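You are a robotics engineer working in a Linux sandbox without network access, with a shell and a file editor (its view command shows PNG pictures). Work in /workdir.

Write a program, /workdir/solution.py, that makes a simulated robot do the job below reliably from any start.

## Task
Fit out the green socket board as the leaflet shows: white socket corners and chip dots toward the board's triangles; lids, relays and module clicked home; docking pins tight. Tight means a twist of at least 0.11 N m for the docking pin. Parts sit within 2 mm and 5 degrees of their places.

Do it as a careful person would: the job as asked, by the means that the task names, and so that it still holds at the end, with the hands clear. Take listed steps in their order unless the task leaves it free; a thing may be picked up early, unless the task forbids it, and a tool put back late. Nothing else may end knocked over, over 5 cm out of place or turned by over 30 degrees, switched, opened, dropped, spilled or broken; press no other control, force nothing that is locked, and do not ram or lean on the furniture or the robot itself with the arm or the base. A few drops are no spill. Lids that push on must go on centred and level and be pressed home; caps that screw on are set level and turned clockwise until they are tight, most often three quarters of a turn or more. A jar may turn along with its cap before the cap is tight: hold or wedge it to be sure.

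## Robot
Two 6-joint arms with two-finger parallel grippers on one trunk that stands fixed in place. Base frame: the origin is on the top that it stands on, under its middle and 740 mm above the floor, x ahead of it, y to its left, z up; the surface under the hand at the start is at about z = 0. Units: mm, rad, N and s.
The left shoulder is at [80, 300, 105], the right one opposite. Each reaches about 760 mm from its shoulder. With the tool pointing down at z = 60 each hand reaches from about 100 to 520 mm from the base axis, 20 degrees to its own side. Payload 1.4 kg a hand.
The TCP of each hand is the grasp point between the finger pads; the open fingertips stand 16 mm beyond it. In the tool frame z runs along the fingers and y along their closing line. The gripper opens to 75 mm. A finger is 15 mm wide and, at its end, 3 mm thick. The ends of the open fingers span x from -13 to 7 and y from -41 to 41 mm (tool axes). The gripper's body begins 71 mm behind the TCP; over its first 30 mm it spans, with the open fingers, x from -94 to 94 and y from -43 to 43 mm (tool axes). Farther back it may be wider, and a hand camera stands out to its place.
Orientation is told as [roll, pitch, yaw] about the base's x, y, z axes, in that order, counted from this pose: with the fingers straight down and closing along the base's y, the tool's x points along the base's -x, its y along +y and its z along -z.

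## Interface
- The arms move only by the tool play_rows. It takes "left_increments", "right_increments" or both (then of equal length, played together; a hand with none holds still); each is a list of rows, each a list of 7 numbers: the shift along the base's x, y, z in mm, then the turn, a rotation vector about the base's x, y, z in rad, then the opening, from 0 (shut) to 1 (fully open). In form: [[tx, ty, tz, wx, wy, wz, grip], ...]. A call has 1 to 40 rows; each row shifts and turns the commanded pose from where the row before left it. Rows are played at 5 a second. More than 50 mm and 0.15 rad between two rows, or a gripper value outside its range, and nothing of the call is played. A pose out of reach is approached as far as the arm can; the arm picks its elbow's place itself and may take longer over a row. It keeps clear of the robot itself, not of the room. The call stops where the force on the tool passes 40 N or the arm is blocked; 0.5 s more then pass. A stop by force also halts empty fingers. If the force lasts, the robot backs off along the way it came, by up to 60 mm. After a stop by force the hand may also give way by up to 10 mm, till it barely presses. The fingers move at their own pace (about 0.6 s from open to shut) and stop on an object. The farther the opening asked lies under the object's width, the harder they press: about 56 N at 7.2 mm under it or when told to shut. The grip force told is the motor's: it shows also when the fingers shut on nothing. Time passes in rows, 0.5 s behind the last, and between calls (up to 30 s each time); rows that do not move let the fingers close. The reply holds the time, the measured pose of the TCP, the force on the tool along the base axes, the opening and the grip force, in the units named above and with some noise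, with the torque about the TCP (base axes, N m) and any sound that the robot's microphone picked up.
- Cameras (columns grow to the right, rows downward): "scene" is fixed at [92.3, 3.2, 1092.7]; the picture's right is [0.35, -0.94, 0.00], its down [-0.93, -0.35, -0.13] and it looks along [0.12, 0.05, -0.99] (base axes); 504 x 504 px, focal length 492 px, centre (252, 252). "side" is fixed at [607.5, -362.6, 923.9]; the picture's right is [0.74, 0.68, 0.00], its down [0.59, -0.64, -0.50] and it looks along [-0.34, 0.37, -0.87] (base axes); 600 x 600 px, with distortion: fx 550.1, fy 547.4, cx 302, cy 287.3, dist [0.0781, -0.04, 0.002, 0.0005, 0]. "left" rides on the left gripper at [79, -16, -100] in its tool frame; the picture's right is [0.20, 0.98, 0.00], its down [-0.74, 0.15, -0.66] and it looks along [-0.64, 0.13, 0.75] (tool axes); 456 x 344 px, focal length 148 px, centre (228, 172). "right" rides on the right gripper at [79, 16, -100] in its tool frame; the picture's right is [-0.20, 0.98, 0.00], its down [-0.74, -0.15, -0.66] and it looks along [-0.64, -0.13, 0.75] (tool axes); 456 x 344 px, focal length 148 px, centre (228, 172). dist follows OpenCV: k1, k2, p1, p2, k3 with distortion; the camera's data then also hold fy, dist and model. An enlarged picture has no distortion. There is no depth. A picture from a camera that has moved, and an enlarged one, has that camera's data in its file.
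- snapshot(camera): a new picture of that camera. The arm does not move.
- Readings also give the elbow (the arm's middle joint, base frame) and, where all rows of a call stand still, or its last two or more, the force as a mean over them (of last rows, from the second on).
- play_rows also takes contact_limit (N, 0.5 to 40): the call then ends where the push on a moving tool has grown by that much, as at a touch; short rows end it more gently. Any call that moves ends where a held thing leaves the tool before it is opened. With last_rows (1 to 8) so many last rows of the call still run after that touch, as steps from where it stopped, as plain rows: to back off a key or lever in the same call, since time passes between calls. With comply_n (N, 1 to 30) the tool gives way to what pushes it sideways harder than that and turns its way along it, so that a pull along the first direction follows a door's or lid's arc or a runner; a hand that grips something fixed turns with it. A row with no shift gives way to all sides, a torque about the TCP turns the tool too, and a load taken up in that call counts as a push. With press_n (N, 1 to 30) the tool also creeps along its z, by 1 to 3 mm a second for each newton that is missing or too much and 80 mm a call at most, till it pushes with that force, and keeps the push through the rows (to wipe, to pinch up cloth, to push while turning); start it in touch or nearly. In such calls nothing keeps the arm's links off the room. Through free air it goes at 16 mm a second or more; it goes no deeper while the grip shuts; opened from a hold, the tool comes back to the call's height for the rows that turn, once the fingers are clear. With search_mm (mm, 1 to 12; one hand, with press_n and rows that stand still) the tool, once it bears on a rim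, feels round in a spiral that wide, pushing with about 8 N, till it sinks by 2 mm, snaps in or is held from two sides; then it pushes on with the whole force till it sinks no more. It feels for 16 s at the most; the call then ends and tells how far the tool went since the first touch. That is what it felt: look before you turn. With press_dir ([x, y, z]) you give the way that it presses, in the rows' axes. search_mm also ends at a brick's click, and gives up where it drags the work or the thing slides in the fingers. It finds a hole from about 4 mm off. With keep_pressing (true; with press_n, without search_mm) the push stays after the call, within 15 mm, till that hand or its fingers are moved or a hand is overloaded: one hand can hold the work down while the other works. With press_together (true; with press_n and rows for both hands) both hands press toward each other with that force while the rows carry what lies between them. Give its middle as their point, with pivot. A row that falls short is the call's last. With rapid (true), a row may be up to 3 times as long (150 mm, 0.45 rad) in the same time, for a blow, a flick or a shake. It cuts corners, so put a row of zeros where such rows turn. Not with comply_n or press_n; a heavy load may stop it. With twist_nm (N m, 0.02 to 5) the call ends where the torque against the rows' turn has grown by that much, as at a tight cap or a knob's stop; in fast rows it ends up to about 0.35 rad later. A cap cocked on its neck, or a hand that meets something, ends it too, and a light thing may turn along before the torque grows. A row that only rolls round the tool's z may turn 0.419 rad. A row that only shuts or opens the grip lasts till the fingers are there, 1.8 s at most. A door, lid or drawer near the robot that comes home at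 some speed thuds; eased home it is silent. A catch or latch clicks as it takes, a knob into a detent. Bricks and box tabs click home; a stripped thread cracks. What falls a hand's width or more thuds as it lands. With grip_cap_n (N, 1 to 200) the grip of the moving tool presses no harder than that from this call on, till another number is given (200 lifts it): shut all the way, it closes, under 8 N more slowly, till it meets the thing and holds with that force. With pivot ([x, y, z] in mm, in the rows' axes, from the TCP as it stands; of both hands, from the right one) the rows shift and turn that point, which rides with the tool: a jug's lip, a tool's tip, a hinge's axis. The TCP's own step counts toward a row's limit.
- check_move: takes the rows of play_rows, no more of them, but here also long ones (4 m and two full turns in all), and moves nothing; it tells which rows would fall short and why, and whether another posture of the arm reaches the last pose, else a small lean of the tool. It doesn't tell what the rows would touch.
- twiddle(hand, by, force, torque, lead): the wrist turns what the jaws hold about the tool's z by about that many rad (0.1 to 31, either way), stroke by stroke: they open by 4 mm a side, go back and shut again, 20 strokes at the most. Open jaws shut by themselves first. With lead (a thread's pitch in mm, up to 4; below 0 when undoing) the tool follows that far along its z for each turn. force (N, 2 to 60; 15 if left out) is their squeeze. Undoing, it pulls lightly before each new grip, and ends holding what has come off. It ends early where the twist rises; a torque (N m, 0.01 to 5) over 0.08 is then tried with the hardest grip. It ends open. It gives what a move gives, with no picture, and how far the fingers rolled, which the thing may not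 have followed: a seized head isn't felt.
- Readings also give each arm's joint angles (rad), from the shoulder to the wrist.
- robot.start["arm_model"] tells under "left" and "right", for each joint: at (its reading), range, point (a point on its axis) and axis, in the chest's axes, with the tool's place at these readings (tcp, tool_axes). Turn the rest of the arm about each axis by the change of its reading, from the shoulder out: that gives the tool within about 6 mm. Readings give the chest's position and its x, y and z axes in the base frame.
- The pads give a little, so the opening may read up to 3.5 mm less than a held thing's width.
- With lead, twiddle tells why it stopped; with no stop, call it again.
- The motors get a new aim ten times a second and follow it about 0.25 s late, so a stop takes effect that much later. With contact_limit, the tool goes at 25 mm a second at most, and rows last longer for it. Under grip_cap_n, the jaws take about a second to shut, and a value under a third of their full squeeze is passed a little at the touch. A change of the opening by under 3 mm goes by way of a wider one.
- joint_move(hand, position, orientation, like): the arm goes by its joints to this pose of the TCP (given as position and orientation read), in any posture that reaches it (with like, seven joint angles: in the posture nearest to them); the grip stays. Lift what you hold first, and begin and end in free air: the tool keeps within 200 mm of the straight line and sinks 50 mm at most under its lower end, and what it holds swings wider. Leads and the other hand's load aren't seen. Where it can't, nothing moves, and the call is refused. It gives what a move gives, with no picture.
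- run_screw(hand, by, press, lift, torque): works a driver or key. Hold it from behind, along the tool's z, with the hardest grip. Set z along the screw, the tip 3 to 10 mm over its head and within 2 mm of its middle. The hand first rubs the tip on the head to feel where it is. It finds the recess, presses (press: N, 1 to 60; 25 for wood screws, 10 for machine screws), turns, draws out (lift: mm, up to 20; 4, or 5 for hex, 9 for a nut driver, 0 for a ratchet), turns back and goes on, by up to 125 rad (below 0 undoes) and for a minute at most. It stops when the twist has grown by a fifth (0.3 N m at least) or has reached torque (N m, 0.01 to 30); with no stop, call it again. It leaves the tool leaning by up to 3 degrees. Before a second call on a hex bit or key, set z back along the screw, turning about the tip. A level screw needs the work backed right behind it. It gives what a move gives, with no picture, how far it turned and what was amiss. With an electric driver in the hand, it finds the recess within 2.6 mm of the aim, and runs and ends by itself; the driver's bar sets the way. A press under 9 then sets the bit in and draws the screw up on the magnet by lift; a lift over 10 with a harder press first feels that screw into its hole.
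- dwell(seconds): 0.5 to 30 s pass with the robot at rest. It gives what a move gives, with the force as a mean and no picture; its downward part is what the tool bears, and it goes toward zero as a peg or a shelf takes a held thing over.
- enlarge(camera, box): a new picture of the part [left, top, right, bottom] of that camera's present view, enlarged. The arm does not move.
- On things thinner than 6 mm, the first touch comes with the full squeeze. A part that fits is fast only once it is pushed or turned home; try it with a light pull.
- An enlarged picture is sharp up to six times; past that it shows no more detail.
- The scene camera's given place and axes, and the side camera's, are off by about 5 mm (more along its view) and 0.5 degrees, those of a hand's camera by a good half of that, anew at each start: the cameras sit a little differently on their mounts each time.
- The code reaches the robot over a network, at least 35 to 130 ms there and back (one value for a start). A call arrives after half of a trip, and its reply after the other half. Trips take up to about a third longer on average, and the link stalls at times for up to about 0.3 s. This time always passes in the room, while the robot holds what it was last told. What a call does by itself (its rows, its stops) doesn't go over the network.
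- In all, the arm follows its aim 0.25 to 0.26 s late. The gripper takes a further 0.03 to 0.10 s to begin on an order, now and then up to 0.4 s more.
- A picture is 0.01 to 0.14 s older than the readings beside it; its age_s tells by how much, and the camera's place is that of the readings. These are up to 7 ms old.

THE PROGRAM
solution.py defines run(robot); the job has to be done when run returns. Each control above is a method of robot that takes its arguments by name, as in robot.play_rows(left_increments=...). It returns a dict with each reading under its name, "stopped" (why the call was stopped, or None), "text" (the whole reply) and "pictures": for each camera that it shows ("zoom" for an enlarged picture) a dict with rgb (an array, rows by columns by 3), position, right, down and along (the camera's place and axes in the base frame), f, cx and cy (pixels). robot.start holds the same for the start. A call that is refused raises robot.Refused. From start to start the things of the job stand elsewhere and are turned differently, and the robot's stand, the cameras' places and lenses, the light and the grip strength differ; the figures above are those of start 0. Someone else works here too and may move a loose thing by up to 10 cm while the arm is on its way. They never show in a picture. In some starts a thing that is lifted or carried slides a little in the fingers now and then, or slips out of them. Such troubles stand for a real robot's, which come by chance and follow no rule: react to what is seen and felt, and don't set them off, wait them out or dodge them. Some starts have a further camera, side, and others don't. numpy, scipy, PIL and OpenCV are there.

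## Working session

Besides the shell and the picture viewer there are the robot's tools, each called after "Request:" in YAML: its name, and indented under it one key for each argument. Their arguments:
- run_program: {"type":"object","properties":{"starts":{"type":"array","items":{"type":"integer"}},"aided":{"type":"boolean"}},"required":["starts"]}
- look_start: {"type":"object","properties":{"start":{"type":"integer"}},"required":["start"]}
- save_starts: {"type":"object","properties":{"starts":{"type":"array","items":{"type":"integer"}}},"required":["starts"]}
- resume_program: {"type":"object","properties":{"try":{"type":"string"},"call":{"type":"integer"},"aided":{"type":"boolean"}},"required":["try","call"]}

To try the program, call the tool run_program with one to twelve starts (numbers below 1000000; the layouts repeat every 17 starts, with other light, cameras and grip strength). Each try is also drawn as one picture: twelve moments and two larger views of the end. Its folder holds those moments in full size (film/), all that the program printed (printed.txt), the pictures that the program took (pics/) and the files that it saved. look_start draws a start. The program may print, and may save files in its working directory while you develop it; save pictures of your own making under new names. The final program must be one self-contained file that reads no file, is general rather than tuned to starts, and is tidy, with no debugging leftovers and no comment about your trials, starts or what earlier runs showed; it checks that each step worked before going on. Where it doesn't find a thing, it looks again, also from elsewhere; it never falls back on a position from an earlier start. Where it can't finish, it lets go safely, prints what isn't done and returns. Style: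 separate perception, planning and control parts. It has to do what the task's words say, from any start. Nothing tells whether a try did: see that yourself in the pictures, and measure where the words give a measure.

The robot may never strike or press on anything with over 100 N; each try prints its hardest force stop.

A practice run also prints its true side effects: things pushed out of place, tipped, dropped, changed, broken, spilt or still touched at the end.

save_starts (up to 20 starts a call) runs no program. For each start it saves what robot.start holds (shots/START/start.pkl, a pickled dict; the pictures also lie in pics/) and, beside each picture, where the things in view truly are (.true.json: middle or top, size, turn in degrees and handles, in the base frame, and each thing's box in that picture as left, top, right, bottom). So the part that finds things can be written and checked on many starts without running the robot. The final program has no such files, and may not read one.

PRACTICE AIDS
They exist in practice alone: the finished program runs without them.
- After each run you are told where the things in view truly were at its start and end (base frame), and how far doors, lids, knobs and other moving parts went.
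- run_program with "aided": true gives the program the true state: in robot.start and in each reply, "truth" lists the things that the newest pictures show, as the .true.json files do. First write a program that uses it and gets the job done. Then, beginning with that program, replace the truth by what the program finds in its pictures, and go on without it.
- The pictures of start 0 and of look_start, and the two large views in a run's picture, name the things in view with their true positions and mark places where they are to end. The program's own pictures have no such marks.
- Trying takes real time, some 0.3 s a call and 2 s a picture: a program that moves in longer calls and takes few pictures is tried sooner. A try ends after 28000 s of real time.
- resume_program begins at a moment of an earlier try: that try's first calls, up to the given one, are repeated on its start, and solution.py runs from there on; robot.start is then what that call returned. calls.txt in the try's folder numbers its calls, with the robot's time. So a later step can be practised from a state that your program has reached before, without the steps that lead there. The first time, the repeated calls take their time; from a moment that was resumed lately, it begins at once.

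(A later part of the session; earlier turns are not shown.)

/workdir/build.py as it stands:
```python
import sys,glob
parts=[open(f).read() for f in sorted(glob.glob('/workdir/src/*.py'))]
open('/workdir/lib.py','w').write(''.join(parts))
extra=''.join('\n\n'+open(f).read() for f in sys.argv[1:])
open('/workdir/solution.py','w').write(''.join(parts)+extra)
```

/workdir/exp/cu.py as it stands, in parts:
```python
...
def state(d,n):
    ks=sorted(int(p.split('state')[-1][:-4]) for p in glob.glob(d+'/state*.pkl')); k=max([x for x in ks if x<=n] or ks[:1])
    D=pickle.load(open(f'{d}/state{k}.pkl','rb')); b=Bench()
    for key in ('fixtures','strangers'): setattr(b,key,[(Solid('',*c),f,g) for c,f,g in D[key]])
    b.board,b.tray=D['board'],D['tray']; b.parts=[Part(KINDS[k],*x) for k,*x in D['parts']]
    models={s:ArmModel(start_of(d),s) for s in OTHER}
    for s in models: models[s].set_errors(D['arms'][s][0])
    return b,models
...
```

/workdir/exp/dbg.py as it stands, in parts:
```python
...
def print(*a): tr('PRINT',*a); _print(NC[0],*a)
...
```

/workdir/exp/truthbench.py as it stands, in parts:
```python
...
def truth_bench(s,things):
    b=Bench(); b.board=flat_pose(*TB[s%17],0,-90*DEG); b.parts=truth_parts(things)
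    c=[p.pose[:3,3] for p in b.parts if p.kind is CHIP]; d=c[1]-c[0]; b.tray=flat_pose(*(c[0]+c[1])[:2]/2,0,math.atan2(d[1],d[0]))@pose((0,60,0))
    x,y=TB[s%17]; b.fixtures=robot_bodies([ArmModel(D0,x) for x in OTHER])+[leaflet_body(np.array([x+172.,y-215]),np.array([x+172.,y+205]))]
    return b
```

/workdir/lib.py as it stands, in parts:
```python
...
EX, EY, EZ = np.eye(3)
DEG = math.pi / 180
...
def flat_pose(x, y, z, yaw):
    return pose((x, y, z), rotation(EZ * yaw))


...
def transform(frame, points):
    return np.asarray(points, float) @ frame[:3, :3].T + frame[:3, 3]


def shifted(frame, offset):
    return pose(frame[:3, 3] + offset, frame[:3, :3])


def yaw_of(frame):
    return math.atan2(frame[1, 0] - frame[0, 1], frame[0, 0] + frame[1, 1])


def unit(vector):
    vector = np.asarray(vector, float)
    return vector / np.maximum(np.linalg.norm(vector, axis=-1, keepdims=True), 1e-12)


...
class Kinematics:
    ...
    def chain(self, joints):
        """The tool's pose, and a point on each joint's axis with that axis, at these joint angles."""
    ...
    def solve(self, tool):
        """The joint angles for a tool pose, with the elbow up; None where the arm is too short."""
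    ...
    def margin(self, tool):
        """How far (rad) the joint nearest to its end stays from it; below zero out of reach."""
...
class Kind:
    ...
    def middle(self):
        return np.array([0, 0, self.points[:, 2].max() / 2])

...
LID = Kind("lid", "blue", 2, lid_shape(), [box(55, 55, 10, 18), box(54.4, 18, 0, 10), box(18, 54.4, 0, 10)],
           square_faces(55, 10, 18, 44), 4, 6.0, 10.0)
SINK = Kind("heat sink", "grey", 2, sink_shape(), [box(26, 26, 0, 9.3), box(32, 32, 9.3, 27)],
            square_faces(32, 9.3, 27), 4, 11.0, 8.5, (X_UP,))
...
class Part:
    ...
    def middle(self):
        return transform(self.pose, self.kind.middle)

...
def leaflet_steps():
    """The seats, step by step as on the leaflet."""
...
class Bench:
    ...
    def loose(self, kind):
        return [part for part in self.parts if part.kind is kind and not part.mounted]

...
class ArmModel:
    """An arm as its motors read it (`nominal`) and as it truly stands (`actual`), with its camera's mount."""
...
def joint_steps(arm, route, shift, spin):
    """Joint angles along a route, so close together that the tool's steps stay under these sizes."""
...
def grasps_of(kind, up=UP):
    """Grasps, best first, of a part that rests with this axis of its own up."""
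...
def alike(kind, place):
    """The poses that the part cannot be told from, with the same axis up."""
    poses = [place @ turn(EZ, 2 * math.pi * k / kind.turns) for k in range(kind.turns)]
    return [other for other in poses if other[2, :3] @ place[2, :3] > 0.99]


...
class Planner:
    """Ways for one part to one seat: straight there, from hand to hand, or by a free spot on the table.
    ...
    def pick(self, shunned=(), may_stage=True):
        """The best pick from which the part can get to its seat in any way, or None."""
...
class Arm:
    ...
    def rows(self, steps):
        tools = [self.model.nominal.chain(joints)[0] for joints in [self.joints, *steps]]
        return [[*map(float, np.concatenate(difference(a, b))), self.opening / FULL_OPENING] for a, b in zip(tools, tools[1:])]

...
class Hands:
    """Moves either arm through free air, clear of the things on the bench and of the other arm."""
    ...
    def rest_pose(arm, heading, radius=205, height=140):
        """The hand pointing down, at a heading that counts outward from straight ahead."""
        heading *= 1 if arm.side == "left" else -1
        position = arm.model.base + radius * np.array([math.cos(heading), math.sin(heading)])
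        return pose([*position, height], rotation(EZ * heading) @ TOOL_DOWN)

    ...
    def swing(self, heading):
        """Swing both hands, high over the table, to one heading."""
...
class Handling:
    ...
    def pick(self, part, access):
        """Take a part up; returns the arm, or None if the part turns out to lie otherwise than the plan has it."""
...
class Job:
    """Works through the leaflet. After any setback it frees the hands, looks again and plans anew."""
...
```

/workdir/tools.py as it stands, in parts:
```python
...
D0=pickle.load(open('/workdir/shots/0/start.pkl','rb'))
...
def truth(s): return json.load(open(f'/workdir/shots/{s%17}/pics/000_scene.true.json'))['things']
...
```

View /tmp/s.png

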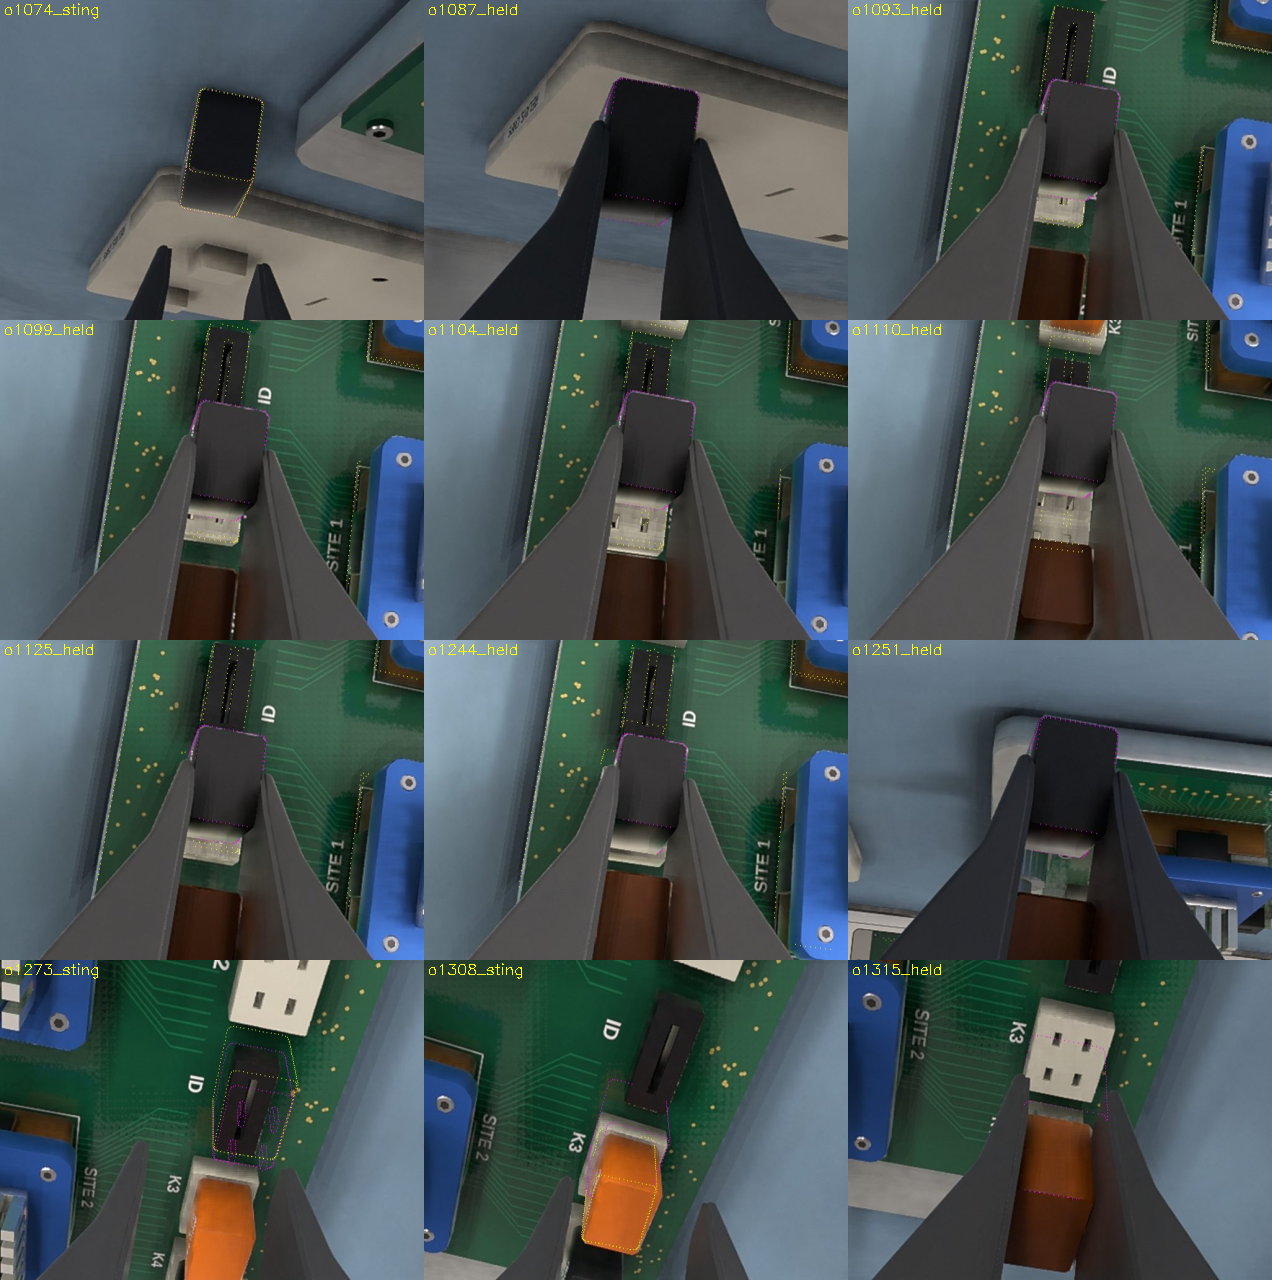

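```bash
cd /workdir; for s in 39 43; do echo == $s; grep -v "fit_\|search_shape\|_measure\|refused\|STATE" runs/025_start$s/trace.txt | awk '($1>=700 && $1<=3200) || ($1>=7800 && $1<12960)' | cut -c1-170 | head -48; grep refused runs/025_start$s/trace.txt | awk '{print $3}' | sort | uniq -c; done; grep refused runs/025_start43/trace.txt | awk '$1>720 && $1<1170' | sed -n '1~25p'
```

```text
== 39
 706      !!  {'the left tool went since the first touch': [0.7, 1.8, 0.9]}
 707    = press None F[-4 -0 0] w53.9 
 707    = _click_home False re 0.0 F[-4 -0 0] w53.9 
 712      !!  {'heard': 'pop'}
 715    = _comes_free True re 0.0 F[-2 0 -3] w53.9 
 728      !! stopped in row 7 (left hand): it sank and bears again, or is held from two sides; the commanded pose is now the measured one {'the left tool went since the f
 728    = press None F[1 -0 2] w53.9 
 728    = _click_home True re 0.0 F[1 -0 2] w53.9 
 728   = _insert True  cpu 7s
 729   SEATED lid along 0.4 across -0.2 h -0.2 re 0.0 sz -0.70 [0.1 -0.6 0.2] F[1 -0 2] w53.9
 745  choose (lid on site 2)
 745  = choose (lid[407 350 9], lid on site 2, Acc(left w55 gap6 lean8 at[407 350 -0] c1.0))  
 745  pick lid[407 350 9] Acc(left w55 gap6 lean8 at[407 350 -0] c1.0)
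 756   = take True F[0 0 0] w53.9 
 759  = pick left  
 759  mount left lid on site 2 Acc(left w55 gap6 lean8 at[301 -23 24] c0.0 mounts)
 763   _insert left lid on site 2 [300.8 -22.9 23.9] [300.7 -18.9 74.6]
 774      !!  {'heard': 'snap'}
 774    = _click_home True re 0.0 F[1 -2 1] w53.9 
 774   = _insert True  
 775   SEATED lid along 0.4 across -0.2 h -0.2 re 0.0 sz -0.73 [0.3 -0.2 -0.4] F[1 -2 1] w53.9
 778 = work None  cpu 12s
 778 work (heat sink on site 1, heat sink on site 2)
 792  choose (heat sink on site 1, heat sink on site 2)
1576  = choose (heat sink[191 347 13], heat sink on site 1, Acc(left w32 gap6 lean0 at[191 347 -0] c0.9))  cpu 10s
1576  pick heat sink[191 347 13] Acc(left w32 gap6 lean0 at[191 347 -0] c0.9)
1580     recognise 0.72 len 4239 (0, 0, 1)
1586   = take True F[-1 -0 -1] w30.8 
1589  = pick left  
1589  mount left heat sink on site 1 Acc(left w32 gap6 lean0 at[301 61 33] c0.4 mounts)
1594   _insert left heat sink on site 1 [300.7 61.1 32.9] [300.6 63.2 91.9]
1605    = _slide_home True re 0.0 F[-5 3 1] w30.8 
1605   = _insert False  
1606   SEATED heat sink along -0.4 across -0.5 h 0.9 re 0.0 sz -0.81 [0.1 0.0 -0.6] F[-5 3 1] w30.8
1624  choose (heat sink on site 2)
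2384  = choose (heat sink[55 153 13], heat sink on site 2, Acc(right w32 gap6 lean16 at[56 153 -0] c1.3))  cpu 10s
2384  pick heat sink[55 153 13] Acc(right w32 gap6 lean16 at[56 153 -0] c1.3)
2384   SETBACK the right arm finds no free way
2384  PRINT Setback: the right arm finds no free way.
2395  choose (heat sink on site 2)
3135  = choose (heat sink[55 153 13], heat sink on site 2, Acc(right w32 gap6 lean16 at[56 153 -0] c1.3))  cpu 9s
3135  pick heat sink[55 153 13] Acc(right w32 gap6 lean16 at[56 153 -0] c1.3)
3135   SETBACK the right arm finds no free way
3135  PRINT Setback: the right arm finds no free way.
3146  choose (heat sink on site 2)
7829  = choose (heat sink[55 153 13], heat sink on site 2, Acc(right w32 gap6 lean24 at[56 153 -0] c2.5))  cpu 9s
7829  pick heat sink[55 153 13] Acc(right w32 gap6 lean24 at[56 153 -0] c2.5)
7829   SETBACK the right arm finds no free way
   8860 {'left':
   3038 {'right':
== 43
 700   _insert left lid on site 1 [332.2 24.0 23.9] [328.3 24.2 74.6]
 710      !!  {'heard': 'snap'}
 710    = _click_home True re 0.0 F[1 -3 1] w53.6 
 710   = _insert True  
 711   SEATED lid along 0.3 across -0.1 h -0.1 re 0.0 sz -0.74 [-0.1 -0.6 0.5] F[1 -3 1] w53.6
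 727  choose (lid on site 2)
1167  = choose (lid[121 184 9], lid on site 2, Acc(right w55 gap6 lean16 at[121 184 -0] c1.2))  cpu 5s
1167  pick lid[121 184 9] Acc(right w55 gap6 lean16 at[121 184 -0] c1.2)
1167   SETBACK the right arm finds no free way
1167  PRINT Setback: the right arm finds no free way.
1178  choose (lid on site 2)
1618  = choose (lid[121 184 9], lid on site 2, Acc(right w55 gap6 lean16 at[121 184 -0] c1.2))  cpu 5s
1618  pick lid[121 184 9] Acc(right w55 gap6 lean16 at[121 184 -0] c1.2)
1618   SETBACK the right arm finds no free way
1618  PRINT Setback: the right arm finds no free way.
1629  choose (lid on site 2)
2069  = choose (lid[121 184 9], lid on site 2, Acc(right w55 gap6 lean16 at[121 184 -0] c1.2))  cpu 5s
2069  pick lid[121 184 9] Acc(right w55 gap6 lean16 at[121 184 -0] c1.2)
2069   SETBACK the right arm finds no free way
2069  PRINT Setback: the right arm finds no free way.
2080  choose (lid on site 2)
2520  = choose (lid[121 184 9], lid on site 2, Acc(right w55 gap6 lean16 at[121 184 -0] c1.2))  cpu 4s
2520  pick lid[121 184 9] Acc(right w55 gap6 lean16 at[121 184 -0] c1.2)
2520   SETBACK the right arm finds no free way
2520  PRINT Setback: the right arm finds no free way.
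2531  choose (lid on site 2)
2971  = choose (lid[121 184 9], lid on site 2, Acc(right w55 gap6 lean8 at[121 184 -0] c1.2))  cpu 5s
2971  pick lid[121 184 9] Acc(right w55 gap6 lean8 at[121 184 -0] c1.2)
2971   SETBACK the right arm finds no free way
2971  PRINT Setback: the right arm finds no free way.
2982  choose (lid on site 2)
   4752 {'left':
 728   refused {'left': '[123 186 23]'}
 753   refused {'left': '[123 186 23]'}
 778   refused {'left': '[118 182 23]'}
 803   refused {'left': '[124 187 23]'}
 828   refused {'left': '[117 181 23]'}
 853   refused {'left': '[117 181 23]'}
 878   refused {'left': '[125 188 23]'}
 903   refused {'left': '[125 188 23]'}
 932   refused {'left': '[127 189 23]'}
 957   refused {'left': '[118 182 23]'}
 982   refused {'left': '[118 182 23]'}
1007   refused {'left': '[123 186 23]'}
1032   refused {'left': '[117 181 23]'}
1057   refused {'left': '[124 187 23]'}
1082   refused {'left': '[124 187 23]'}
1107   refused {'left': '[125 188 23]'}
1136   refused {'left': '[127 189 23]'}
1161   refused {'left': '[127 189 23]'}
```

```bash
cd /workdir && cat src/38_bench.py src/40_arm_model.py; sed -n '/^class Kinematics/,$p' src/10_geometry.py
```

```text
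# ======================================================================
# What is known about the bench
# ======================================================================

@dataclass(eq=False)
class Part:
    kind: Kind
    pose: np.ndarray
    doubt: float = 3.0      # how far it may be from that pose
    mounted: bool = False

    @property
    def middle(self):
        return transform(self.pose, self.kind.middle)

    @property
    def up(self):
        """The axis of its own that points up."""
        return nearest_axis(self.pose[2, :3])


@dataclass(eq=False)
class Seat:
    name: str
    kind: Kind
    place: np.ndarray       # the mounted part's pose in the board's frame
    clicks: bool = False
    under: "Seat" = None    # the seat that has to be filled first
    part: Part = None


def leaflet_steps():
    """The seats, step by step as on the leaflet."""
    def stack(kind, z, under=(None, None), clicks=False):
        return [Seat(f"{kind.name} on site {number + 1}", kind, pose((*SITES[number], PCB_TOP + z)), clicks, under[number])
                for number in range(2)]

    def relays(kind, numbers):
        return [Seat(f"{kind.name} in K{k}", kind, pose((*RELAY_BASES[k - 1], BASE_TOP - kind.plug)), True) for k in numbers]

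    pins = [Seat(f"{side} docking pin", PIN, pose((*bush, BUSH_TOP - PIN.plug))) for side, bush in zip(("left", "right"), BUSHES)]
    sockets = stack(SOCKET, 0)
    chips = stack(CHIP, 12, sockets)
    lids = stack(LID, 6.7, chips, True)
    module = Seat("module in the ID slot", MODULE, pose((*MODULE_SLOT, SLOT_TOP - MODULE.plug)), True)
    return [pins, sockets, chips, lids, stack(SINK, 15.7, lids), relays(ORANGE_RELAY, (1, 3)), relays(BLACK_RELAY, (2, 4)), [module]]


@dataclass
class Bench:
    board: np.ndarray = None
    tray: np.ndarray = None
    parts: list = field(default_factory=list)       # on the table or on the board, not in a hand
    fixtures: list = field(default_factory=list)    # bodies that stay where they are
    strangers: list = field(default_factory=list)   # bodies over things that are no part of the job
    phantoms: list = field(default_factory=list)    # parts that seemed to be there from afar, but not from near by

    def carriers(self):
        """The bodies of the board and of the tray."""
        return [(solid, self.board, 0.0) for solid in BOARD_HULL] + [(solid, self.tray, 0.5) for solid in TRAY_HULL if self.tray is not None]

    @staticmethod
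    def fill(seat, part, place):
        seat.part, part.pose, part.doubt, part.mounted = part, place, 0.0, True

    def move_board(self, board):
        for part in self.parts:
            if part.mounted:
                part.pose = board @ inverse(self.board) @ part.pose
        self.board = board

    def pedestals(self):
        """The poses of chips on the tray."""
        return [self.tray @ pose((x, y, PEDESTAL_TOP)) for x, y in PEDESTALS if self.tray is not None]

    def bodies(self, without=(), strangers=True):
        parts = [(solid, part.pose, part.doubt) for part in self.parts if part not in without for solid in part.kind.hull]
        return self.fixtures + self.carriers() + parts + (self.strangers if strangers else [])

    def has_room_for(self, part):
        """Whether nothing that is known speaks against a part at this place."""
        return (all(np.linalg.norm(other.middle - part.middle) > 12 for other in self.parts)
                and all(np.linalg.norm(other.middle - part.middle) > 5 for other in self.phantoms if other.kind is part.kind))

    def missing(self, kind):
        return kind.count - sum(part.kind is kind for part in self.parts)

    def loose(self, kind):
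        return [part for part in self.parts if part.kind is kind and not part.mounted]

    def floor(self, point):
        """The height of what a thing would rest on at this point of the table."""
        carriers = self.carriers() + [(solid, part.pose, 0.0) for part in self.parts if part.mounted for solid in part.kind.hull]
        above, below = np.append(point[:2], 200), np.append(point[:2], -1)[None]
        return max([transform(frame, solid.corners)[:, 2].max() for solid, frame, _ in carriers
                    if solid.hides(transform(inverse(frame), above), transform(inverse(frame), below), 0)[0]], default=0.0)

    def screens(self, without=()):
        """The parts, as screens for fits."""
        return [(part.kind.screen, part.pose, 0.5) for part in self.parts if part not in without]


def robot_bodies(models):
    """The robot's own stand: the middle column, and each arm's foot."""
    middle = pose([*np.mean([model.foot[:2] - model.base for model in models], 0), 0])
    bodies = [(octagon(105, 0, 130), middle, 4.0), (octagon(60, 0, 700), middle @ turn(EY, -10 * DEG), 4.0)]
    for model in models:
        bodies += [(box(74, 204, 0, 6), pose(model.foot), 2.0), (octagon(80, 0, 140), pose(model.foot), 4.0)]
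    return bodies


def leaflet_body(start, end):
    """A sheet that leans back from a line on the table, which runs from right to left."""
    half = np.linalg.norm(end - start) / 2
    rings = [at_height(rectangle(300 - lean, 2 * half, 150 + lean / 2), z) for lean, z in ((0, 0), (145, 265))]
    along = end - start
    return Solid("", *rings), flat_pose(*(start + end) / 2, 0, math.atan2(-along[0], along[1])), 3.0


# ======================================================================
# Perception: where a hand and its camera truly are
# ======================================================================

PAD = np.array([0.0, 0.0, 8.0])


def tool_reading(readings, side):
    axes = Rotation.from_euler("xyz", readings[f"{side}_orientation"]).as_matrix() @ TOOL_DOWN
    return pose(readings[f"{side}_position"], axes)


class ArmModel:
    """An arm as its motors read it (`nominal`) and as it truly stands (`actual`), with its camera's mount."""

    DOUBT = np.array([2.5 * DEG] * 6 + [3.0] * 3 + [0.3 * DEG] * 3 + [8.0, 8.0, 3.0] + [0.6 * DEG] * 2)

    def __init__(self, start, side):
        chest = pose(start["chest position"], Rotation.from_matrix(np.array(start["chest axes"]).T).as_matrix())
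        self.side = side
        self.nominal, self.actual = (Kinematics(start["arm_model"][side], chest) for _ in range(2))
        self.base = self.nominal.base
        self.wide = View(start["pictures"][side])
        self.given_mount = inverse(self.nominal.tool) @ self.wide.frame
        self.board_sights = []
        self.finger_sight = None
        self.set_errors(np.zeros(len(self.DOUBT)))

    def set_errors(self, errors):
        """Six joint offsets, the camera's shift and turn on its mount, and the shift and tilt of the arm's foot."""
        self.errors = errors
        self.actual.at = self.nominal.at - errors[:6]
        self.mount = nudged(self.given_mount, errors[6:12])
        foot = pose([*self.base, 0])
        self.foot = np.append(self.base + errors[12:14], 0)
        self.actual.stand = nudged(foot, np.append(errors[12:], 0)) @ inverse(foot)

    def calibrate(self):
        """Set the errors so that all sightings agree with where the fingers and the board are."""
        def residuals(errors):
            self.set_errors(errors)
            terms = [errors / self.DOUBT]
            if self.finger_sight is not None:
                terms.append((transform(inverse(self.mount), PAD) - self.finger_sight) / 0.4)
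            for joints, seen, place in self.board_sights:
                shift, spin = difference(self.actual.chain(joints)[0] @ self.mount @ seen, place)
                terms += [shift / 0.5, spin / (0.1 * DEG)]
            return np.concatenate(terms)

        self.set_errors(least_squares(residuals, self.errors, x_scale=self.DOUBT, loss="soft_l1", f_scale=2.5, ftol=1e-5).x)
class Kinematics:
    """One arm: a turning base, three parallel joints, a sideways joint and a roll."""

    MOVING = [0, 1, 3, 4, 5, 6]

    def __init__(self, model, chest):
        self.at = np.array(model["at"])[self.MOVING]
        self.limits = np.array(model["range"])[self.MOVING]
        self.points = transform(chest, np.array(model["point"])[self.MOVING])
        self.axes = unit(np.array(model["axis"])[self.MOVING] @ chest[:3, :3].T)
        self.tool = chest @ pose(model["tcp"], Rotation.from_matrix(np.array(model["tool_axes"]).T).as_matrix())
        self.stand = np.eye(4)
        base, shoulder, elbow, wrist, _, roll = self.points
        self.base = base[:2]
        self.forward = unit(np.cross(self.axes[1], EZ))
        self.centre = roll + self.axes[5] * ((self.points[4] - roll) @ self.axes[5])
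        self.centre_in_tool = transform(inverse(self.tool), self.centre)
        self.shoulder, self.upper, self.fore, self.hand = (
            complex(v @ self.forward, v[2]) for v in
            (shoulder - np.append(self.base, 0), elbow - shoulder, wrist - elbow, self.centre - wrist))

    def chain(self, joints):
        """The tool's pose, and a point on each joint's axis with that axis, at these joint angles."""
        frame, points, axes = self.stand, [], []
        for point, axis, angle in zip(self.points, self.axes, joints - self.at):
            points.append(transform(frame, point))
            axes.append(frame[:3, :3] @ axis)
            spin = rotation(axis * angle)
            frame = frame @ pose(point - spin @ point, spin)
        return frame @ self.tool, np.array(points), np.array(axes)

    def solve(self, tool):
        """The joint angles for a tool pose, with the elbow up; None where the arm is too short."""
        tool = inverse(self.stand) @ tool
        centre = transform(tool, self.centre_in_tool)
        offset = centre[:2] - self.base
        heading = wrap(math.atan2(offset[1], offset[0]) - math.atan2(self.forward[1], self.forward[0]))
        change = rotation(-EZ * heading) @ tool[:3, :3] @ self.tool[:3, :3].T
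        frame = np.column_stack([self.forward, self.axes[1], EZ])
        roll_axis = frame.T @ change @ self.axes[5]
        rest = frame.T @ self.axes[5]
        sign = math.copysign(1, rest[2])
        pitch = math.atan2(sign * roll_axis[0], sign * roll_axis[2]) - math.atan2(sign * rest[0], sign * rest[2])
        side = (math.asin(rest[1]) - math.asin(np.clip(roll_axis[1], -1, 1))) * sign * (self.axes[4] @ self.forward)
        left = rotation(-self.axes[4] * side) @ rotation(-self.axes[1] * pitch) @ change
        across = unit(np.cross(self.axes[5], self.forward))
        roll = math.atan2(np.cross(across, left @ across) @ self.axes[5], across @ left @ across)
        wrist = complex(np.hypot(*offset), centre[2]) - self.hand * np.exp(-1j * pitch) - self.shoulder
        cosine = (abs(wrist) ** 2 + abs(self.upper) ** 2 - abs(self.fore) ** 2) / (2 * abs(wrist) * abs(self.upper))
        if abs(cosine) >= 1:
            return None
        upper = wrist / abs(wrist) * abs(self.upper) * np.exp(1j * math.acos(cosine))
        lift, bend = -np.angle(upper / self.upper), -np.angle((wrist - upper) / self.fore)
        return self.at + np.array([heading * self.axes[0][2], lift, bend - lift, pitch - bend, side, roll])

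    def margin(self, tool):
        """How far (rad) the joint nearest to its end stays from it; below zero out of reach."""
        joints = self.solve(tool)
        if joints is None:
            return -1.0
        room = np.minimum(joints - self.limits[:, 0], self.limits[:, 1] - joints)
        room[2] = min(room[2], (joints[2] - 0.45) / 2)
        return room.min()
```

```bash
cd /workdir && cat exp/truthbench.py; cat > exp/near.py <<'E'
from tools import *
exec(open('exp/truthbench.py').read())
M={x:ArmModel(D0,x) for x in('left','right')}
print(M['left'].base,M['right'].base, M['left'].nominal.limits.round(2).tolist(), M['left'].nominal.at)
for s in range(17):
    b=truth_bench(s,truth(s))
    for p in b.parts:
        d=[math.dist(p.middle[:2],M[x].base) for x in M]; r=math.hypot(*p.middle[:2])
        if min(d)<185 or r<170: print(s,p.kind.name,p.middle.round(),p.up,'yaw %.0f'%(yaw_of(p.pose)/DEG),'base %.0f pole %.0f'%(min(d),r))
E
./py exp/near.py; ls exp runs/018*/ | head -90 | tr '\n' ' '
```

```text
TB={0:(365,70),1:(365,70),2:(315,20),3:(365,-30),4:(365,-30),5:(315,20),6:(365,-30),7:(365,70),8:(365,-80),9:(365,-30),10:(365,-30),11:(365,-30),12:(315,-80),13:(365,70),14:(315,-80),15:(365,70),16:(365,70)}
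def truth_parts(things):
    K={'test socket':SOCKET,'set-up chip':CHIP,'heat sink':SINK,'socket lid':LID,'docking pin':PIN,'memory module':MODULE}; parts=[]; n=0
    for t in things:
        k=K.get(t['name'])
        if t['name']=='plug-in relay': k=(ORANGE_RELAY,BLACK_RELAY)[n%2]; n+=1
        if k is None: continue
        P=flat_pose(*t['centre'][:2],21 if k is CHIP else 0,t['yaw']*DEG)
        if t['tilt']: P=P@k.resting(Y_UP if k is MODULE or t['foot_top_z'][1]==16 else X_UP)
        parts.append(Part(k,P,1.0))
    return parts
def truth_bench(s,things):
    b=Bench(); b.board=flat_pose(*TB[s%17],0,-90*DEG); b.parts=truth_parts(things)
    c=[p.pose[:3,3] for p in b.parts if p.kind is CHIP]; d=c[1]-c[0]; b.tray=flat_pose(*(c[0]+c[1])[:2]/2,0,math.atan2(d[1],d[0]))@pose((0,60,0))
    x,y=TB[s%17]; b.fixtures=robot_bodies([ArmModel(D0,x) for x in OTHER])+[leaflet_body(np.array([x+172.,y-215]),np.array([x+172.,y+205]))]
    return b
[ 60.1 299.9] [  60.1 -300.1] [[-2.58, 3.02], [-1.54, 2.06], [0.03, 3.05], [-1.54, 1.54], [0.03, 3.11], [-2.06, 2.06]] [0.00401 0.43546 1.26763 1.43588 1.56818 0.00541]
0 docking pin [ 177. -191.   26.] (0, 0, 1) yaw 22 base 160 pole 260
2 socket [174. 380.   8.] (0, 0, 1) yaw -153 base 139 pole 418
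2 socket [159.  21.   8.] (0, 0, 1) yaw -45 base 296 pole 160
2 lid [141. 199.   9.] (0, 0, 1) yaw 66 base 129 pole 244
2 docking pin [155. -45.  26.] (0, 0, 1) yaw -167 base 272 pole 161
3 socket [100. 159.   8.] (0, 0, 1) yaw -138 base 146 pole 188
3 docking pin [ 232. -284.   26.] (0, 0, 1) yaw 135 base 173 pole 367
4 socket [144. 147.   8.] (0, 0, 1) yaw 27 base 174 pole 206
4 heat sink [210. 333.  14.] (0, 0, 1) yaw -3 base 154 pole 394
4 orange relay [ 180. -355.   16.] (0, 0, 1) yaw -48 base 132 pole 398
4 black relay [ 178. -308.   16.] (0, 0, 1) yaw -25 base 118 pole 356
5 socket [114.  38.   8.] (0, 0, 1) yaw 25 base 267 pole 120
5 heat sink [ 47. 154.  14.] (0, 0, 1) yaw -43 base 146 pole 161
5 heat sink [183. 348.  14.] (0, 0, 1) yaw 138 base 132 pole 393
5 black relay [ 179. -280.   15.] (0, 0, 1) yaw -149 base 121 pole 332
6 heat sink [116. 118.  14.] (0, 0, 1) yaw 117 base 190 pole 165
6 docking pin [ 160. -188.   26.] (0, 0, 1) yaw 31 base 150 pole 247
6 orange relay [ 221. -293.   15.] (0, 0, 1) yaw 154 base 161 pole 367
7 docking pin [ 192. -221.   26.] (0, 0, 1) yaw 170 base 154 pole 293
8 chip [ 196. -294.   23.] (0, 0, 1) yaw -178 base 136 pole 353
8 chip [ 198. -366.   23.] (0, 0, 1) yaw -88 base 153 pole 416
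8 heat sink [66. 76. 14.] (0, 0, 1) yaw -22 base 224 pole 101
8 black relay [ 124. -335.    8.] (0, 1, 0) yaw 93 base 73 pole 357
9 socket [124. -12.   8.] (0, 0, 1) yaw -129 base 295 pole 125
9 docking pin [ 170. -251.   26.] (0, 0, 1) yaw -15 base 120 pole 303
9 lid [131. 172.   9.] (0, 0, 1) yaw 40 base 146 pole 216
10 black relay [ 182. -300.   15.] (0, 0, 1) yaw -114 base 122 pole 351
10 module [ 157. -201.    6.] (0, 1, 0) yaw 82 base 139 pole 255
11 socket [236. 339.   8.] (0, 0, 1) yaw -16 base 180 pole 413
11 chip [ 217. -228.   23.] (0, 0, 1) yaw 178 base 173 pole 315
11 chip [ 214. -300.   23.] (0, 0, 1) yaw -92 base 154 pole 369
12 chip [ 209. -298.   23.] (0, 0, 1) yaw 175 base 149 pole 364
12 heat sink [204. 309.  14.] (0, 0, 1) yaw -38 base 144 pole 370
12 chip [ 202. -370.   23.] (0, 0, 1) yaw -95 base 158 pole 422
12 orange relay [  49. -181.   16.] (0, 0, 1) yaw 121 base 120 pole 188
13 socket [228. 229.   8.] (0, 0, 1) yaw 106 base 182 pole 323
13 black relay [ 203. -214.   16.] (0, 0, 1) yaw 171 base 167 pole 295
14 orange relay [ 178. -367.   16.] (0, 0, 1) yaw -109 base 136 pole 408
15 socket [147. 235.   8.] (0, 0, 1) yaw -134 base 108 pole 277
15 heat sink [211. 349.  14.] (0, 0, 1) yaw -79 base 159 pole 408
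15 black relay [157.  52.  15.] (0, 0, 1) yaw -65 base 266 pole 165
16 orange relay [114. -19.  15.] (0, 0, 1) yaw 149 base 286 pole 116
16 black relay [ 227. -254.   16.] (0, 0, 1) yaw 58 base 173 pole 341
exp: b38.py base0.py cal.py cal2.py cal3.py cal4.py cal5.py cams.py col.py cu.py dbg.py e1.py e2.py e3.py e4.py e5.py e6.py fr.py h.py k1.py k2.py m_board.py m_fing.py m_parts.py mv.py mv2.py mv3.py mvb.py near.py plan1.py plan2.py plan3.py s0.py s1.py t1.py t2.py t3.py truthbench.py v1.py w1.py  runs/018_start8/: calls.txt film film.png log.pkl pics printed.txt solution.py 
```

```bash
cd /workdir && cat exp/k2.py | head -40; cat > exp/k3.py <<'E'
def run(robot):
    job=Job(robot); H=job.hands; H.swing(Hands.OUTWARD)
    arm=H.arms['left']; M=arm.model
    def ask(poses):
        offset=poses[0][:2,3]-M.base; heading=math.atan2(offset[1],offset[0])
        via=H.rest_pose(arm,np.clip(heading,-45*DEG,45*DEG),240)
        route=[arm.joints]+[M.actual.solve(t) for t in (via,*poses)]
        steps=joint_steps(M.nominal,route,110.0,0.45)
        r=robot.check_move(left_increments=arm.rows(steps)); return len(steps),r
    for kind,place in ((LID,flat_pose(131,172,0,40*DEG)),(SINK,flat_pose(47,154,0,-43*DEG))):
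        n=0
        for g in grasps_of(kind):
            lean=math.degrees(math.acos(min(1,-g.tool[2,2])))
            if round(lean) not in (0,24,48): continue
            for P in alike(kind,place):
                T=P@g.tool
                if M.actual.margin(T)<0.05: continue
                k,r=ask([shifted(T,EZ*40),T]); n+=1
                if n<3: print(r)
                rad=unit(T[:2,3]-M.base); c=transform(T,M.actual.centre_in_tool)
                print(kind.name,'lean %.0f in %.2f'%(lean,-T[:2,2]@rad),'q',M.actual.solve(T).round(2),'rw %.0f'%np.linalg.norm(c[:2]-M.base),k,{a:b for a,b in r.items() if 'short' in a})
E
python3 build.py exp/k3.py
```

```text
from tools import *
ims=[]
for d in load(19):
    v=View(d['pic']); f=search_shape(finger_shape(d['w']),d['T'],spread(15,3*DEG),v,v.frame,30,yaws=np.array([-4,-2,0,2,4])*DEG,tries=3); print(f.support)
    im=cv2.resize((255*(v.rgb/255)**.55).astype(np.uint8),None,fx=1.5,fy=1.5)
    for s in hand_at('right',d['w']).solids:
        for a,b in s.sides[:,:2]:
            u=(v.project(transform(inverse(v.frame)@f.pose,s.corners[[a,b]]))*1.5).astype(int); cv2.line(im,tuple(map(int,u[0])),tuple(map(int,u[1])),(255,0,255),1)
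    ims.append(im)
sheet(ims,n=2)
```

Request:
run_program:
  starts: [43]

```text
start 43: the program ran to its end; ended at 9 s after 109 calls; force stops 0; side effects: none; picture: runs/029_start43/film.png
truly, at the start (base frame, mm): test socket middle [124.0, -12.0, 8.0], turned -129.0 degrees; set-up chip middle [324.0, -235.0, 23.0], turned 175.0 degrees; heat sink middle [517.0, 313.0, 14.0], turned 148.0 degrees; test socket middle [245.0, 178.0, 8.0], turned -152.0 degrees; set-up chip middle [319.0, -307.0, 23.0], turned -95.0 degrees; heat sink middle [399.0, 293.0, 14.0], turned -88.0 degrees; socket lid middle [362.0, 184.0, 9.0], turned 138.0 degrees; docking pin middle [170.0, -251.0, 26.0], turned -15.0 degrees; socket lid middle [131.0, 172.0, 9.0], turned 40.0 degrees; docking pin middle [247.0, 86.0, 26.0], turned 70.0 degrees; plug-in relay middle [251.0, -151.0, 16.0], turned 24.0 degrees; plug-in relay middle [480.0, -122.0, 16.0], turned -100.0 degrees; plug-in relay middle [484.0, -4.0, 16.0], turned 28.0 degrees; plug-in relay middle [595.0, -244.0, 16.0], turned 58.0 degrees; memory module middle [153.0, -108.0, 6.0], turned -180.0 degrees; relay and chip board middle [381.0, -276.0, 11.0], turned -95.0 degrees
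truly, at the end (base frame, mm): test socket middle [124.0, -12.0, 8.0], turned -129.0 degrees; set-up chip middle [324.0, -235.0, 23.0], turned 175.0 degrees; heat sink middle [517.0, 313.0, 14.0], turned 148.0 degrees; test socket middle [245.0, 178.0, 8.0], turned -152.0 degrees; set-up chip middle [319.0, -307.0, 23.0], turned -95.0 degrees; heat sink middle [399.0, 293.0, 14.0], turned -88.0 degrees; socket lid middle [362.0, 184.0, 9.0], turned 138.0 degrees; docking pin middle [170.0, -251.0, 26.0], turned -15.0 degrees; socket lid middle [131.0, 172.0, 9.0], turned 40.0 degrees; docking pin middle [247.0, 86.0, 26.0], turned 70.0 degrees; plug-in relay middle [251.0, -151.0, 16.0], turned 24.0 degrees; plug-in relay middle [480.0, -122.0, 16.0], turned -100.0 degrees; plug-in relay middle [484.0, -4.0, 16.0], turned 28.0 degrees; plug-in relay middle [595.0, -244.0, 16.0], turned 58.0 degrees; memory module middle [153.0, -108.0, 6.0], turned -180.0 degrees; suction cup middle [329.0, 395.0, 21.0], turned -90.0 degrees
o clear posture reaches the last pose from here)"}
heat sink lean 48 in 0.48 q [1.18 0.51 2.08 1.34 1.25 0.3 ] rw 276 8 {'left hand would fall short': "row 8 (row 8: the arm would meet the robot's body; short by 36.0 mm and 0.0 rad; another posture of the arm reaches the last pose)"}
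heat sink lean 48 in -0.57 q [ 0.28 -0.19  2.86  0.93  0.85  0.93] rw 101 10 {'left hand would fall short': "row 8, 9, 10 (row 8: the arm would meet the robot's body; short by 22.0 mm and 0.227 rad; no clear posture reaches the last pose from here)"}
heat sink lean 48 in -0.56 q [ 0.86 -0.78  2.79  1.02  0.74 -1.41] rw 91 10 {'left hand would fall short': "row 9, 10 (row 9: the arm would meet the robot's body; short by 6.0 mm and 0.052 rad; no clear posture reaches the last pose from here)"}
heat sink lean 48 in -0.42 q [ 2.46 -0.5   2.69  1.1   2.4   1.77] rw 117 9 {'left hand would fall short': "row 8, 9 (row 8: the arm would meet the robot's body; short by 4.0 mm and 0.052 rad; no clear posture reaches the last pose from here)"}
heat sink lean 48 in -0.42 q [ 2.46 -0.5   2.69  1.1   2.4   1.77] rw 117 9 {'left hand would fall short': "row 8, 9 (row 8: the arm would meet the robot's body; short by 4.0 mm and 0.052 rad; no clear posture reaches the last pose from here)"}
heat sink lean 48 in -0.56 q [ 0.86 -0.78  2.79  1.02  0.74 -1.41] rw 91 10 {'left hand would fall short': "row 9, 10 (row 9: the arm would meet the robot's body; short by 6.0 mm and 0.052 rad; no clear posture reaches the last pose from here)"}
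heat sink lean 48 in -0.56 q [ 0.86 -0.78  2.79  1.02  0.74 -1.41] rw 91 10 {'left hand would fall short': "row 9, 10 (row 9: the arm would meet the robot's body; short by 6.0 mm and 0.052 rad; no clear posture reaches the last pose from here)"}
heat sink lean 48 in -0.42 q [ 2.46 -0.5   2.69  1.1   2.4   1.77] rw 117 9 {'left hand would fall short': "row 8, 9 (row 8: the arm would meet the robot's body; short by 4.0 mm and 0.052 rad; no clear posture reaches the last pose from here)"}
heat sink lean 48 in -0.56 q [ 0.86 -0.78  2.79  1.02  0.74 -1.41] rw 91 10 {'left hand would fall short': "row 9, 10 (row 9: the arm would meet the robot's body; short by 6.0 mm and 0.052 rad; no clear posture reaches the last pose from here)"}
heat sink lean 48 in -0.42 q [ 2.46 -0.5   2.69  1.1   2.4   1.77] rw 117 9 {'left hand would fall short': "row 8, 9 (row 8: the arm would meet the robot's body; short by 4.0 mm and 0.052 rad; no clear posture reaches the last pose from here)"}
```

```bash
cd /workdir && head -c 900 runs/029_start43/printed.txt; echo; grep -v "^{" runs/029_start43/printed.txt | sed "s/{'left hand would fall short': //; s/the arm would meet the robot's body/BODY/; s/no clear posture reaches the last pose from here/noposture/; s/another posture of the arm reaches the last pose/OTHERPOSTURE/" | awk '!s[$0]++' | cut -c1-190
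```

```text
{'stopped': None, 'text': 'every row is in reach', 'every row is in reach': '', 'pictures': {}}
lid lean 0 in 0.00 q [ 1.02 -0.25  2.46  0.93  1.57  0.15] rw 188 7 {}
{'stopped': None, 'text': "left hand would fall short: row 9 (row 9: the arm would meet the robot's body; short by 19.0 mm and 0.0 rad; no clear posture reaches the last pose from here; it does with the tool turned by [0.017, 0.262, 0.0] rad about the base axes)", 'left hand would fall short': "row 9 (row 9: the arm would meet the robot's body; short by 19.0 mm and 0.0 rad; no clear posture reaches the last pose from here; it does with the tool turned by [0.017, 0.262, 0.0] rad about the base axes)", 'pictures': {}}
lid lean 0 in 0.00 q [ 0.78 -0.45  2.59  1.01  1.57  1.47] rw 144 9 {'left hand would fall short': "row 9 (row 9: the arm would meet the robot's body; short by 19.0 mm and 0.0 rad; no clear posture reaches the l
lid lean 0 in 0.00 q [ 1.02 -0.25  2.46  0.93  1.57  0.15] rw 188 7 {}
lid lean 0 in 0.00 q [ 0.78 -0.45  2.59  1.01  1.57  1.47] rw 144 9 "row 9 (row 9: BODY; short by 19.0 mm and 0.0 rad; noposture; it does with the tool turned by [0.017, 0.262, 0.0] rad abou
lid lean 0 in 0.00 q [ 1.33 -0.37  2.54  0.97  1.57 -1.12] rw 160 9 "row 9 (row 9: BODY; short by 21.0 mm and 0.0 rad; noposture; it does with the tool turned by [0.192, 0.175, 0.0] rad abou
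lid lean 24 in -0.40 q [ 1.12 -0.78  2.72  0.8   1.67  0.23] rw 113 7 "row 6, 7 (row 6: BODY; short by 22.0 mm and 0.07 rad; noposture; it does with the tool turned by [0.157, -0.175, 0.105]
lid lean 24 in -0.06 q [ 0.83 -0.45  2.57  1.04  1.15 -1.61] rw 144 10 "row 10 (row 10: BODY; short by 13.0 mm and 0.0 rad; noposture; it does with the tool turned by [0.175, 0.157, -0.105] 
lid lean 24 in 0.40 q [0.98 0.21 2.19 1.16 1.53 0.1 ] rw 255 7 {}
lid lean 24 in -0.07 q [ 0.36 -0.2   2.57  0.98  1.21  1.01] rw 165 9 {}
lid lean 24 in 0.08 q [ 1.64 -0.03  2.44  1.04  1.87 -0.76] rw 199 10 "row 10 (row 10: BODY; short by 28.0 mm and 0.0 rad; noposture; it does with the tool turned by [0.192, 0.157, 0.105] ra
lid lean 48 in 0.73 q [0.96 0.62 1.93 1.43 1.5  0.06] rw 305 8 'row 7 (row 7: joint 4 at its end (1 is at the shoulder); short by 22.0 mm and 0.175 rad; OTHERPOSTURE)'}
lid lean 48 in -0.11 q [0.13 0.25 2.47 1.06 0.99 0.63] rw 195 10 {}
lid lean 48 in 0.18 q [ 1.79  0.4   2.28  1.19  2.04 -0.47] rw 237 10 "row 9, 10 (row 9: BODY; short by 10.0 mm and 0.314 rad; noposture; it does with the tool turned by [-0.052, 0.436, 0.27
lid lean 48 in -0.73 q [ 1.5  -1.43  2.93  0.92  2.02  0.45] rw 48 8 "row 6, 7, 8 (row 6: BODY; short by 3.0 mm and 0.017 rad; noposture; it does with the tool turned by [0.436, 0.052, 0.279
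heat sink lean 0 in 0.00 q [ 1.8  -0.28  2.46  0.96  1.57 -0.52] rw 182 9 {}
heat sink lean 0 in 0.00 q [ 1.47 -0.31  2.48  0.97  1.57  0.72] rw 176 8 "row 7, 8 (row 7: BODY; short by 7.0 mm and 0.0 rad; noposture)"}
heat sink lean 0 in 0.00 q [ 1.93 -0.56  2.61  1.08  1.57 -1.96] rw 125 13 "row 12, 13 (row 12: BODY; short by 8.0 mm and 0.105 rad; noposture)"}
heat sink lean 24 in -0.31 q [ 1.49 -0.69  2.66  0.88  1.26 -0.79] rw 122 9 "row 9 (row 9: BODY; short by 24.0 mm and 0.0 rad; noposture; it does with the tool turned by [0.244, 0.0, -0.07] 
heat sink lean 24 in -0.24 q [ 1.87 -0.62  2.63  0.94  1.95  1.08] rw 128 8 "row 7, 8 (row 7: BODY; short by 4.0 mm and 0.017 rad; noposture)"}
heat sink lean 24 in 0.32 q [ 1.94  0.15  2.23  1.15  1.72 -0.35] rw 243 9 "row 8, 9 (row 8: BODY; short by 31.0 mm and 0.297 rad; noposture; it does with the tool turned by [-0.244, 0.0, -0
heat sink lean 24 in 0.25 q [1.27 0.1  2.29 1.13 1.37 0.49] rw 231 8 "row 8 (row 8: BODY; short by 41.0 mm and 0.0 rad; OTHERPOSTURE)"}
heat sink lean 24 in -0.32 q [ 0.81 -0.73  2.8   1.04  1.15  1.64] rw 90 9 "row 8, 9 (row 8: BODY; short by 31.0 mm and 0.297 rad; noposture)"}
heat sink lean 24 in -0.25 q [ 2.49 -0.51  2.73  1.    1.98 -1.38] rw 117 13 "row 12, 13 (row 12: BODY; short by 13.0 mm and 0.244 rad; noposture)"}
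heat sink lean 48 in 0.60 q [ 2.01  0.56  2.    1.4   1.8  -0.21] rw 291 10 "row 7, 8, 9, 10 (row 7: BODY; short by 4.0 mm and 0.035 rad; noposture)"}
heat sink lean 48 in 0.48 q [1.18 0.51 2.08 1.34 1.25 0.3 ] rw 276 8 "row 8 (row 8: BODY; short by 36.0 mm and 0.0 rad; OTHERPOSTURE)"}
heat sink lean 48 in -0.57 q [ 0.28 -0.19  2.86  0.93  0.85  0.93] rw 101 10 "row 8, 9, 10 (row 8: BODY; short by 22.0 mm and 0.227 rad; noposture)"}
heat sink lean 48 in -0.43 q [ 2.87 -0.01  2.73  0.95  2.26 -0.83] rw 136 13 "row 8, 9, 10, 11, 12, 13 (row 8: BODY; short by 9.0 mm and 0.14 rad; noposture)"}
heat sink lean 48 in -0.56 q [ 0.86 -0.78  2.79  1.02  0.74 -1.41] rw 91 10 "row 9, 10 (row 9: BODY; short by 6.0 mm and 0.052 rad; noposture)"}
heat sink lean 48 in -0.42 q [ 2.46 -0.5   2.69  1.1   2.4   1.77] rw 117 9 "row 8, 9 (row 8: BODY; short by 4.0 mm and 0.052 rad; noposture)"}
```

```bash
cd /workdir && cat > exp/d43.py <<'E'
exec(open('exp/cu.py').read())
b,M=state('runs/025_start43',727); print(M['left'].errors[:6]/DEG,M['left'].errors[12:])
part=b.loose(LID)[0]; seat=leaflet_steps()[3][1]; asked={}
def allows(tools):
    for s,p in tools.items():
        if s=='left' and math.dist(p[-1][:2,3],part.middle[:2])<30:
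            asked[tuple(M[s].actual.solve(p[-1]).round(2))]=(-p[-1][:2,2]@unit(p[-1][:2,3]-M[s].base),M[s].nominal.chain(M[s].actual.solve(p[-1]))[0][:3,3].round()); return False
    return True
P=Planner(b,M,allows,part,seat); P.pick()
for k,v in sorted(asked.items(),key=lambda x:-x[1][0]): print(np.array(k),'in %.2f'%v[0],v[1])
E
./py exp/d43.py | head -30; sed -n '728,732p' runs/025_start43/calls.txt; grep -n "^ 72[6-9]\|^ 73[0-3]" runs/025_start43/trace.txt
```

```text
[-0.38198513 -0.1897893   0.05889188 -0.45225418 -1.56188995 -3.78162916] [-1.14381718e+01  1.29814259e+01 -2.51179514e+00  1.45390914e-02
 -4.73947278e-03]
[0.97 0.34 2.09 1.27 1.54 0.14] in 0.52 [134. 171.  27.]
[ 1.11 -0.43  2.53  1.1   1.86  1.87] in 0.07 [133. 170.  27.]
[ 0.93 -0.46  2.56  1.06  1.73  1.69] in 0.03 [133. 171.  26.]
[ 1.17 -0.45  2.55  1.01  1.45 -1.22] in -0.02 [136. 179.  27.]
[ 1.   -0.48  2.56  1.03  1.31 -1.39] in -0.05 [136. 181.  27.]
[ 0.82 -0.45  2.55  1.07  1.17 -1.57] in -0.07 [136. 182.  26.]
[ 0.65 -0.38  2.54  1.13  1.04 -1.78] in -0.08 [137. 183.  25.]
[ 0.26 -0.05  2.54  1.02  1.14  0.93] in -0.10 [134. 175.  25.]
728 782.0 s check_move
729 782.0 s check_move
730 782.1 s check_move
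731 782.2 s check_move
732 782.2 s check_move
400: 727  choose (lid on site 2)
401: 728   refused {'left': '[123 186 23]'}
402: 729   refused {'left': '[123 186 23]'}
403: 730   refused {'left': '[123 186 23]'}
404: 731   refused {'left': '[123 186 23]'}
405: 732   refused {'left': '[123 186 23]'}
406: 733   refused {'left': '[123 186 23]'}
```

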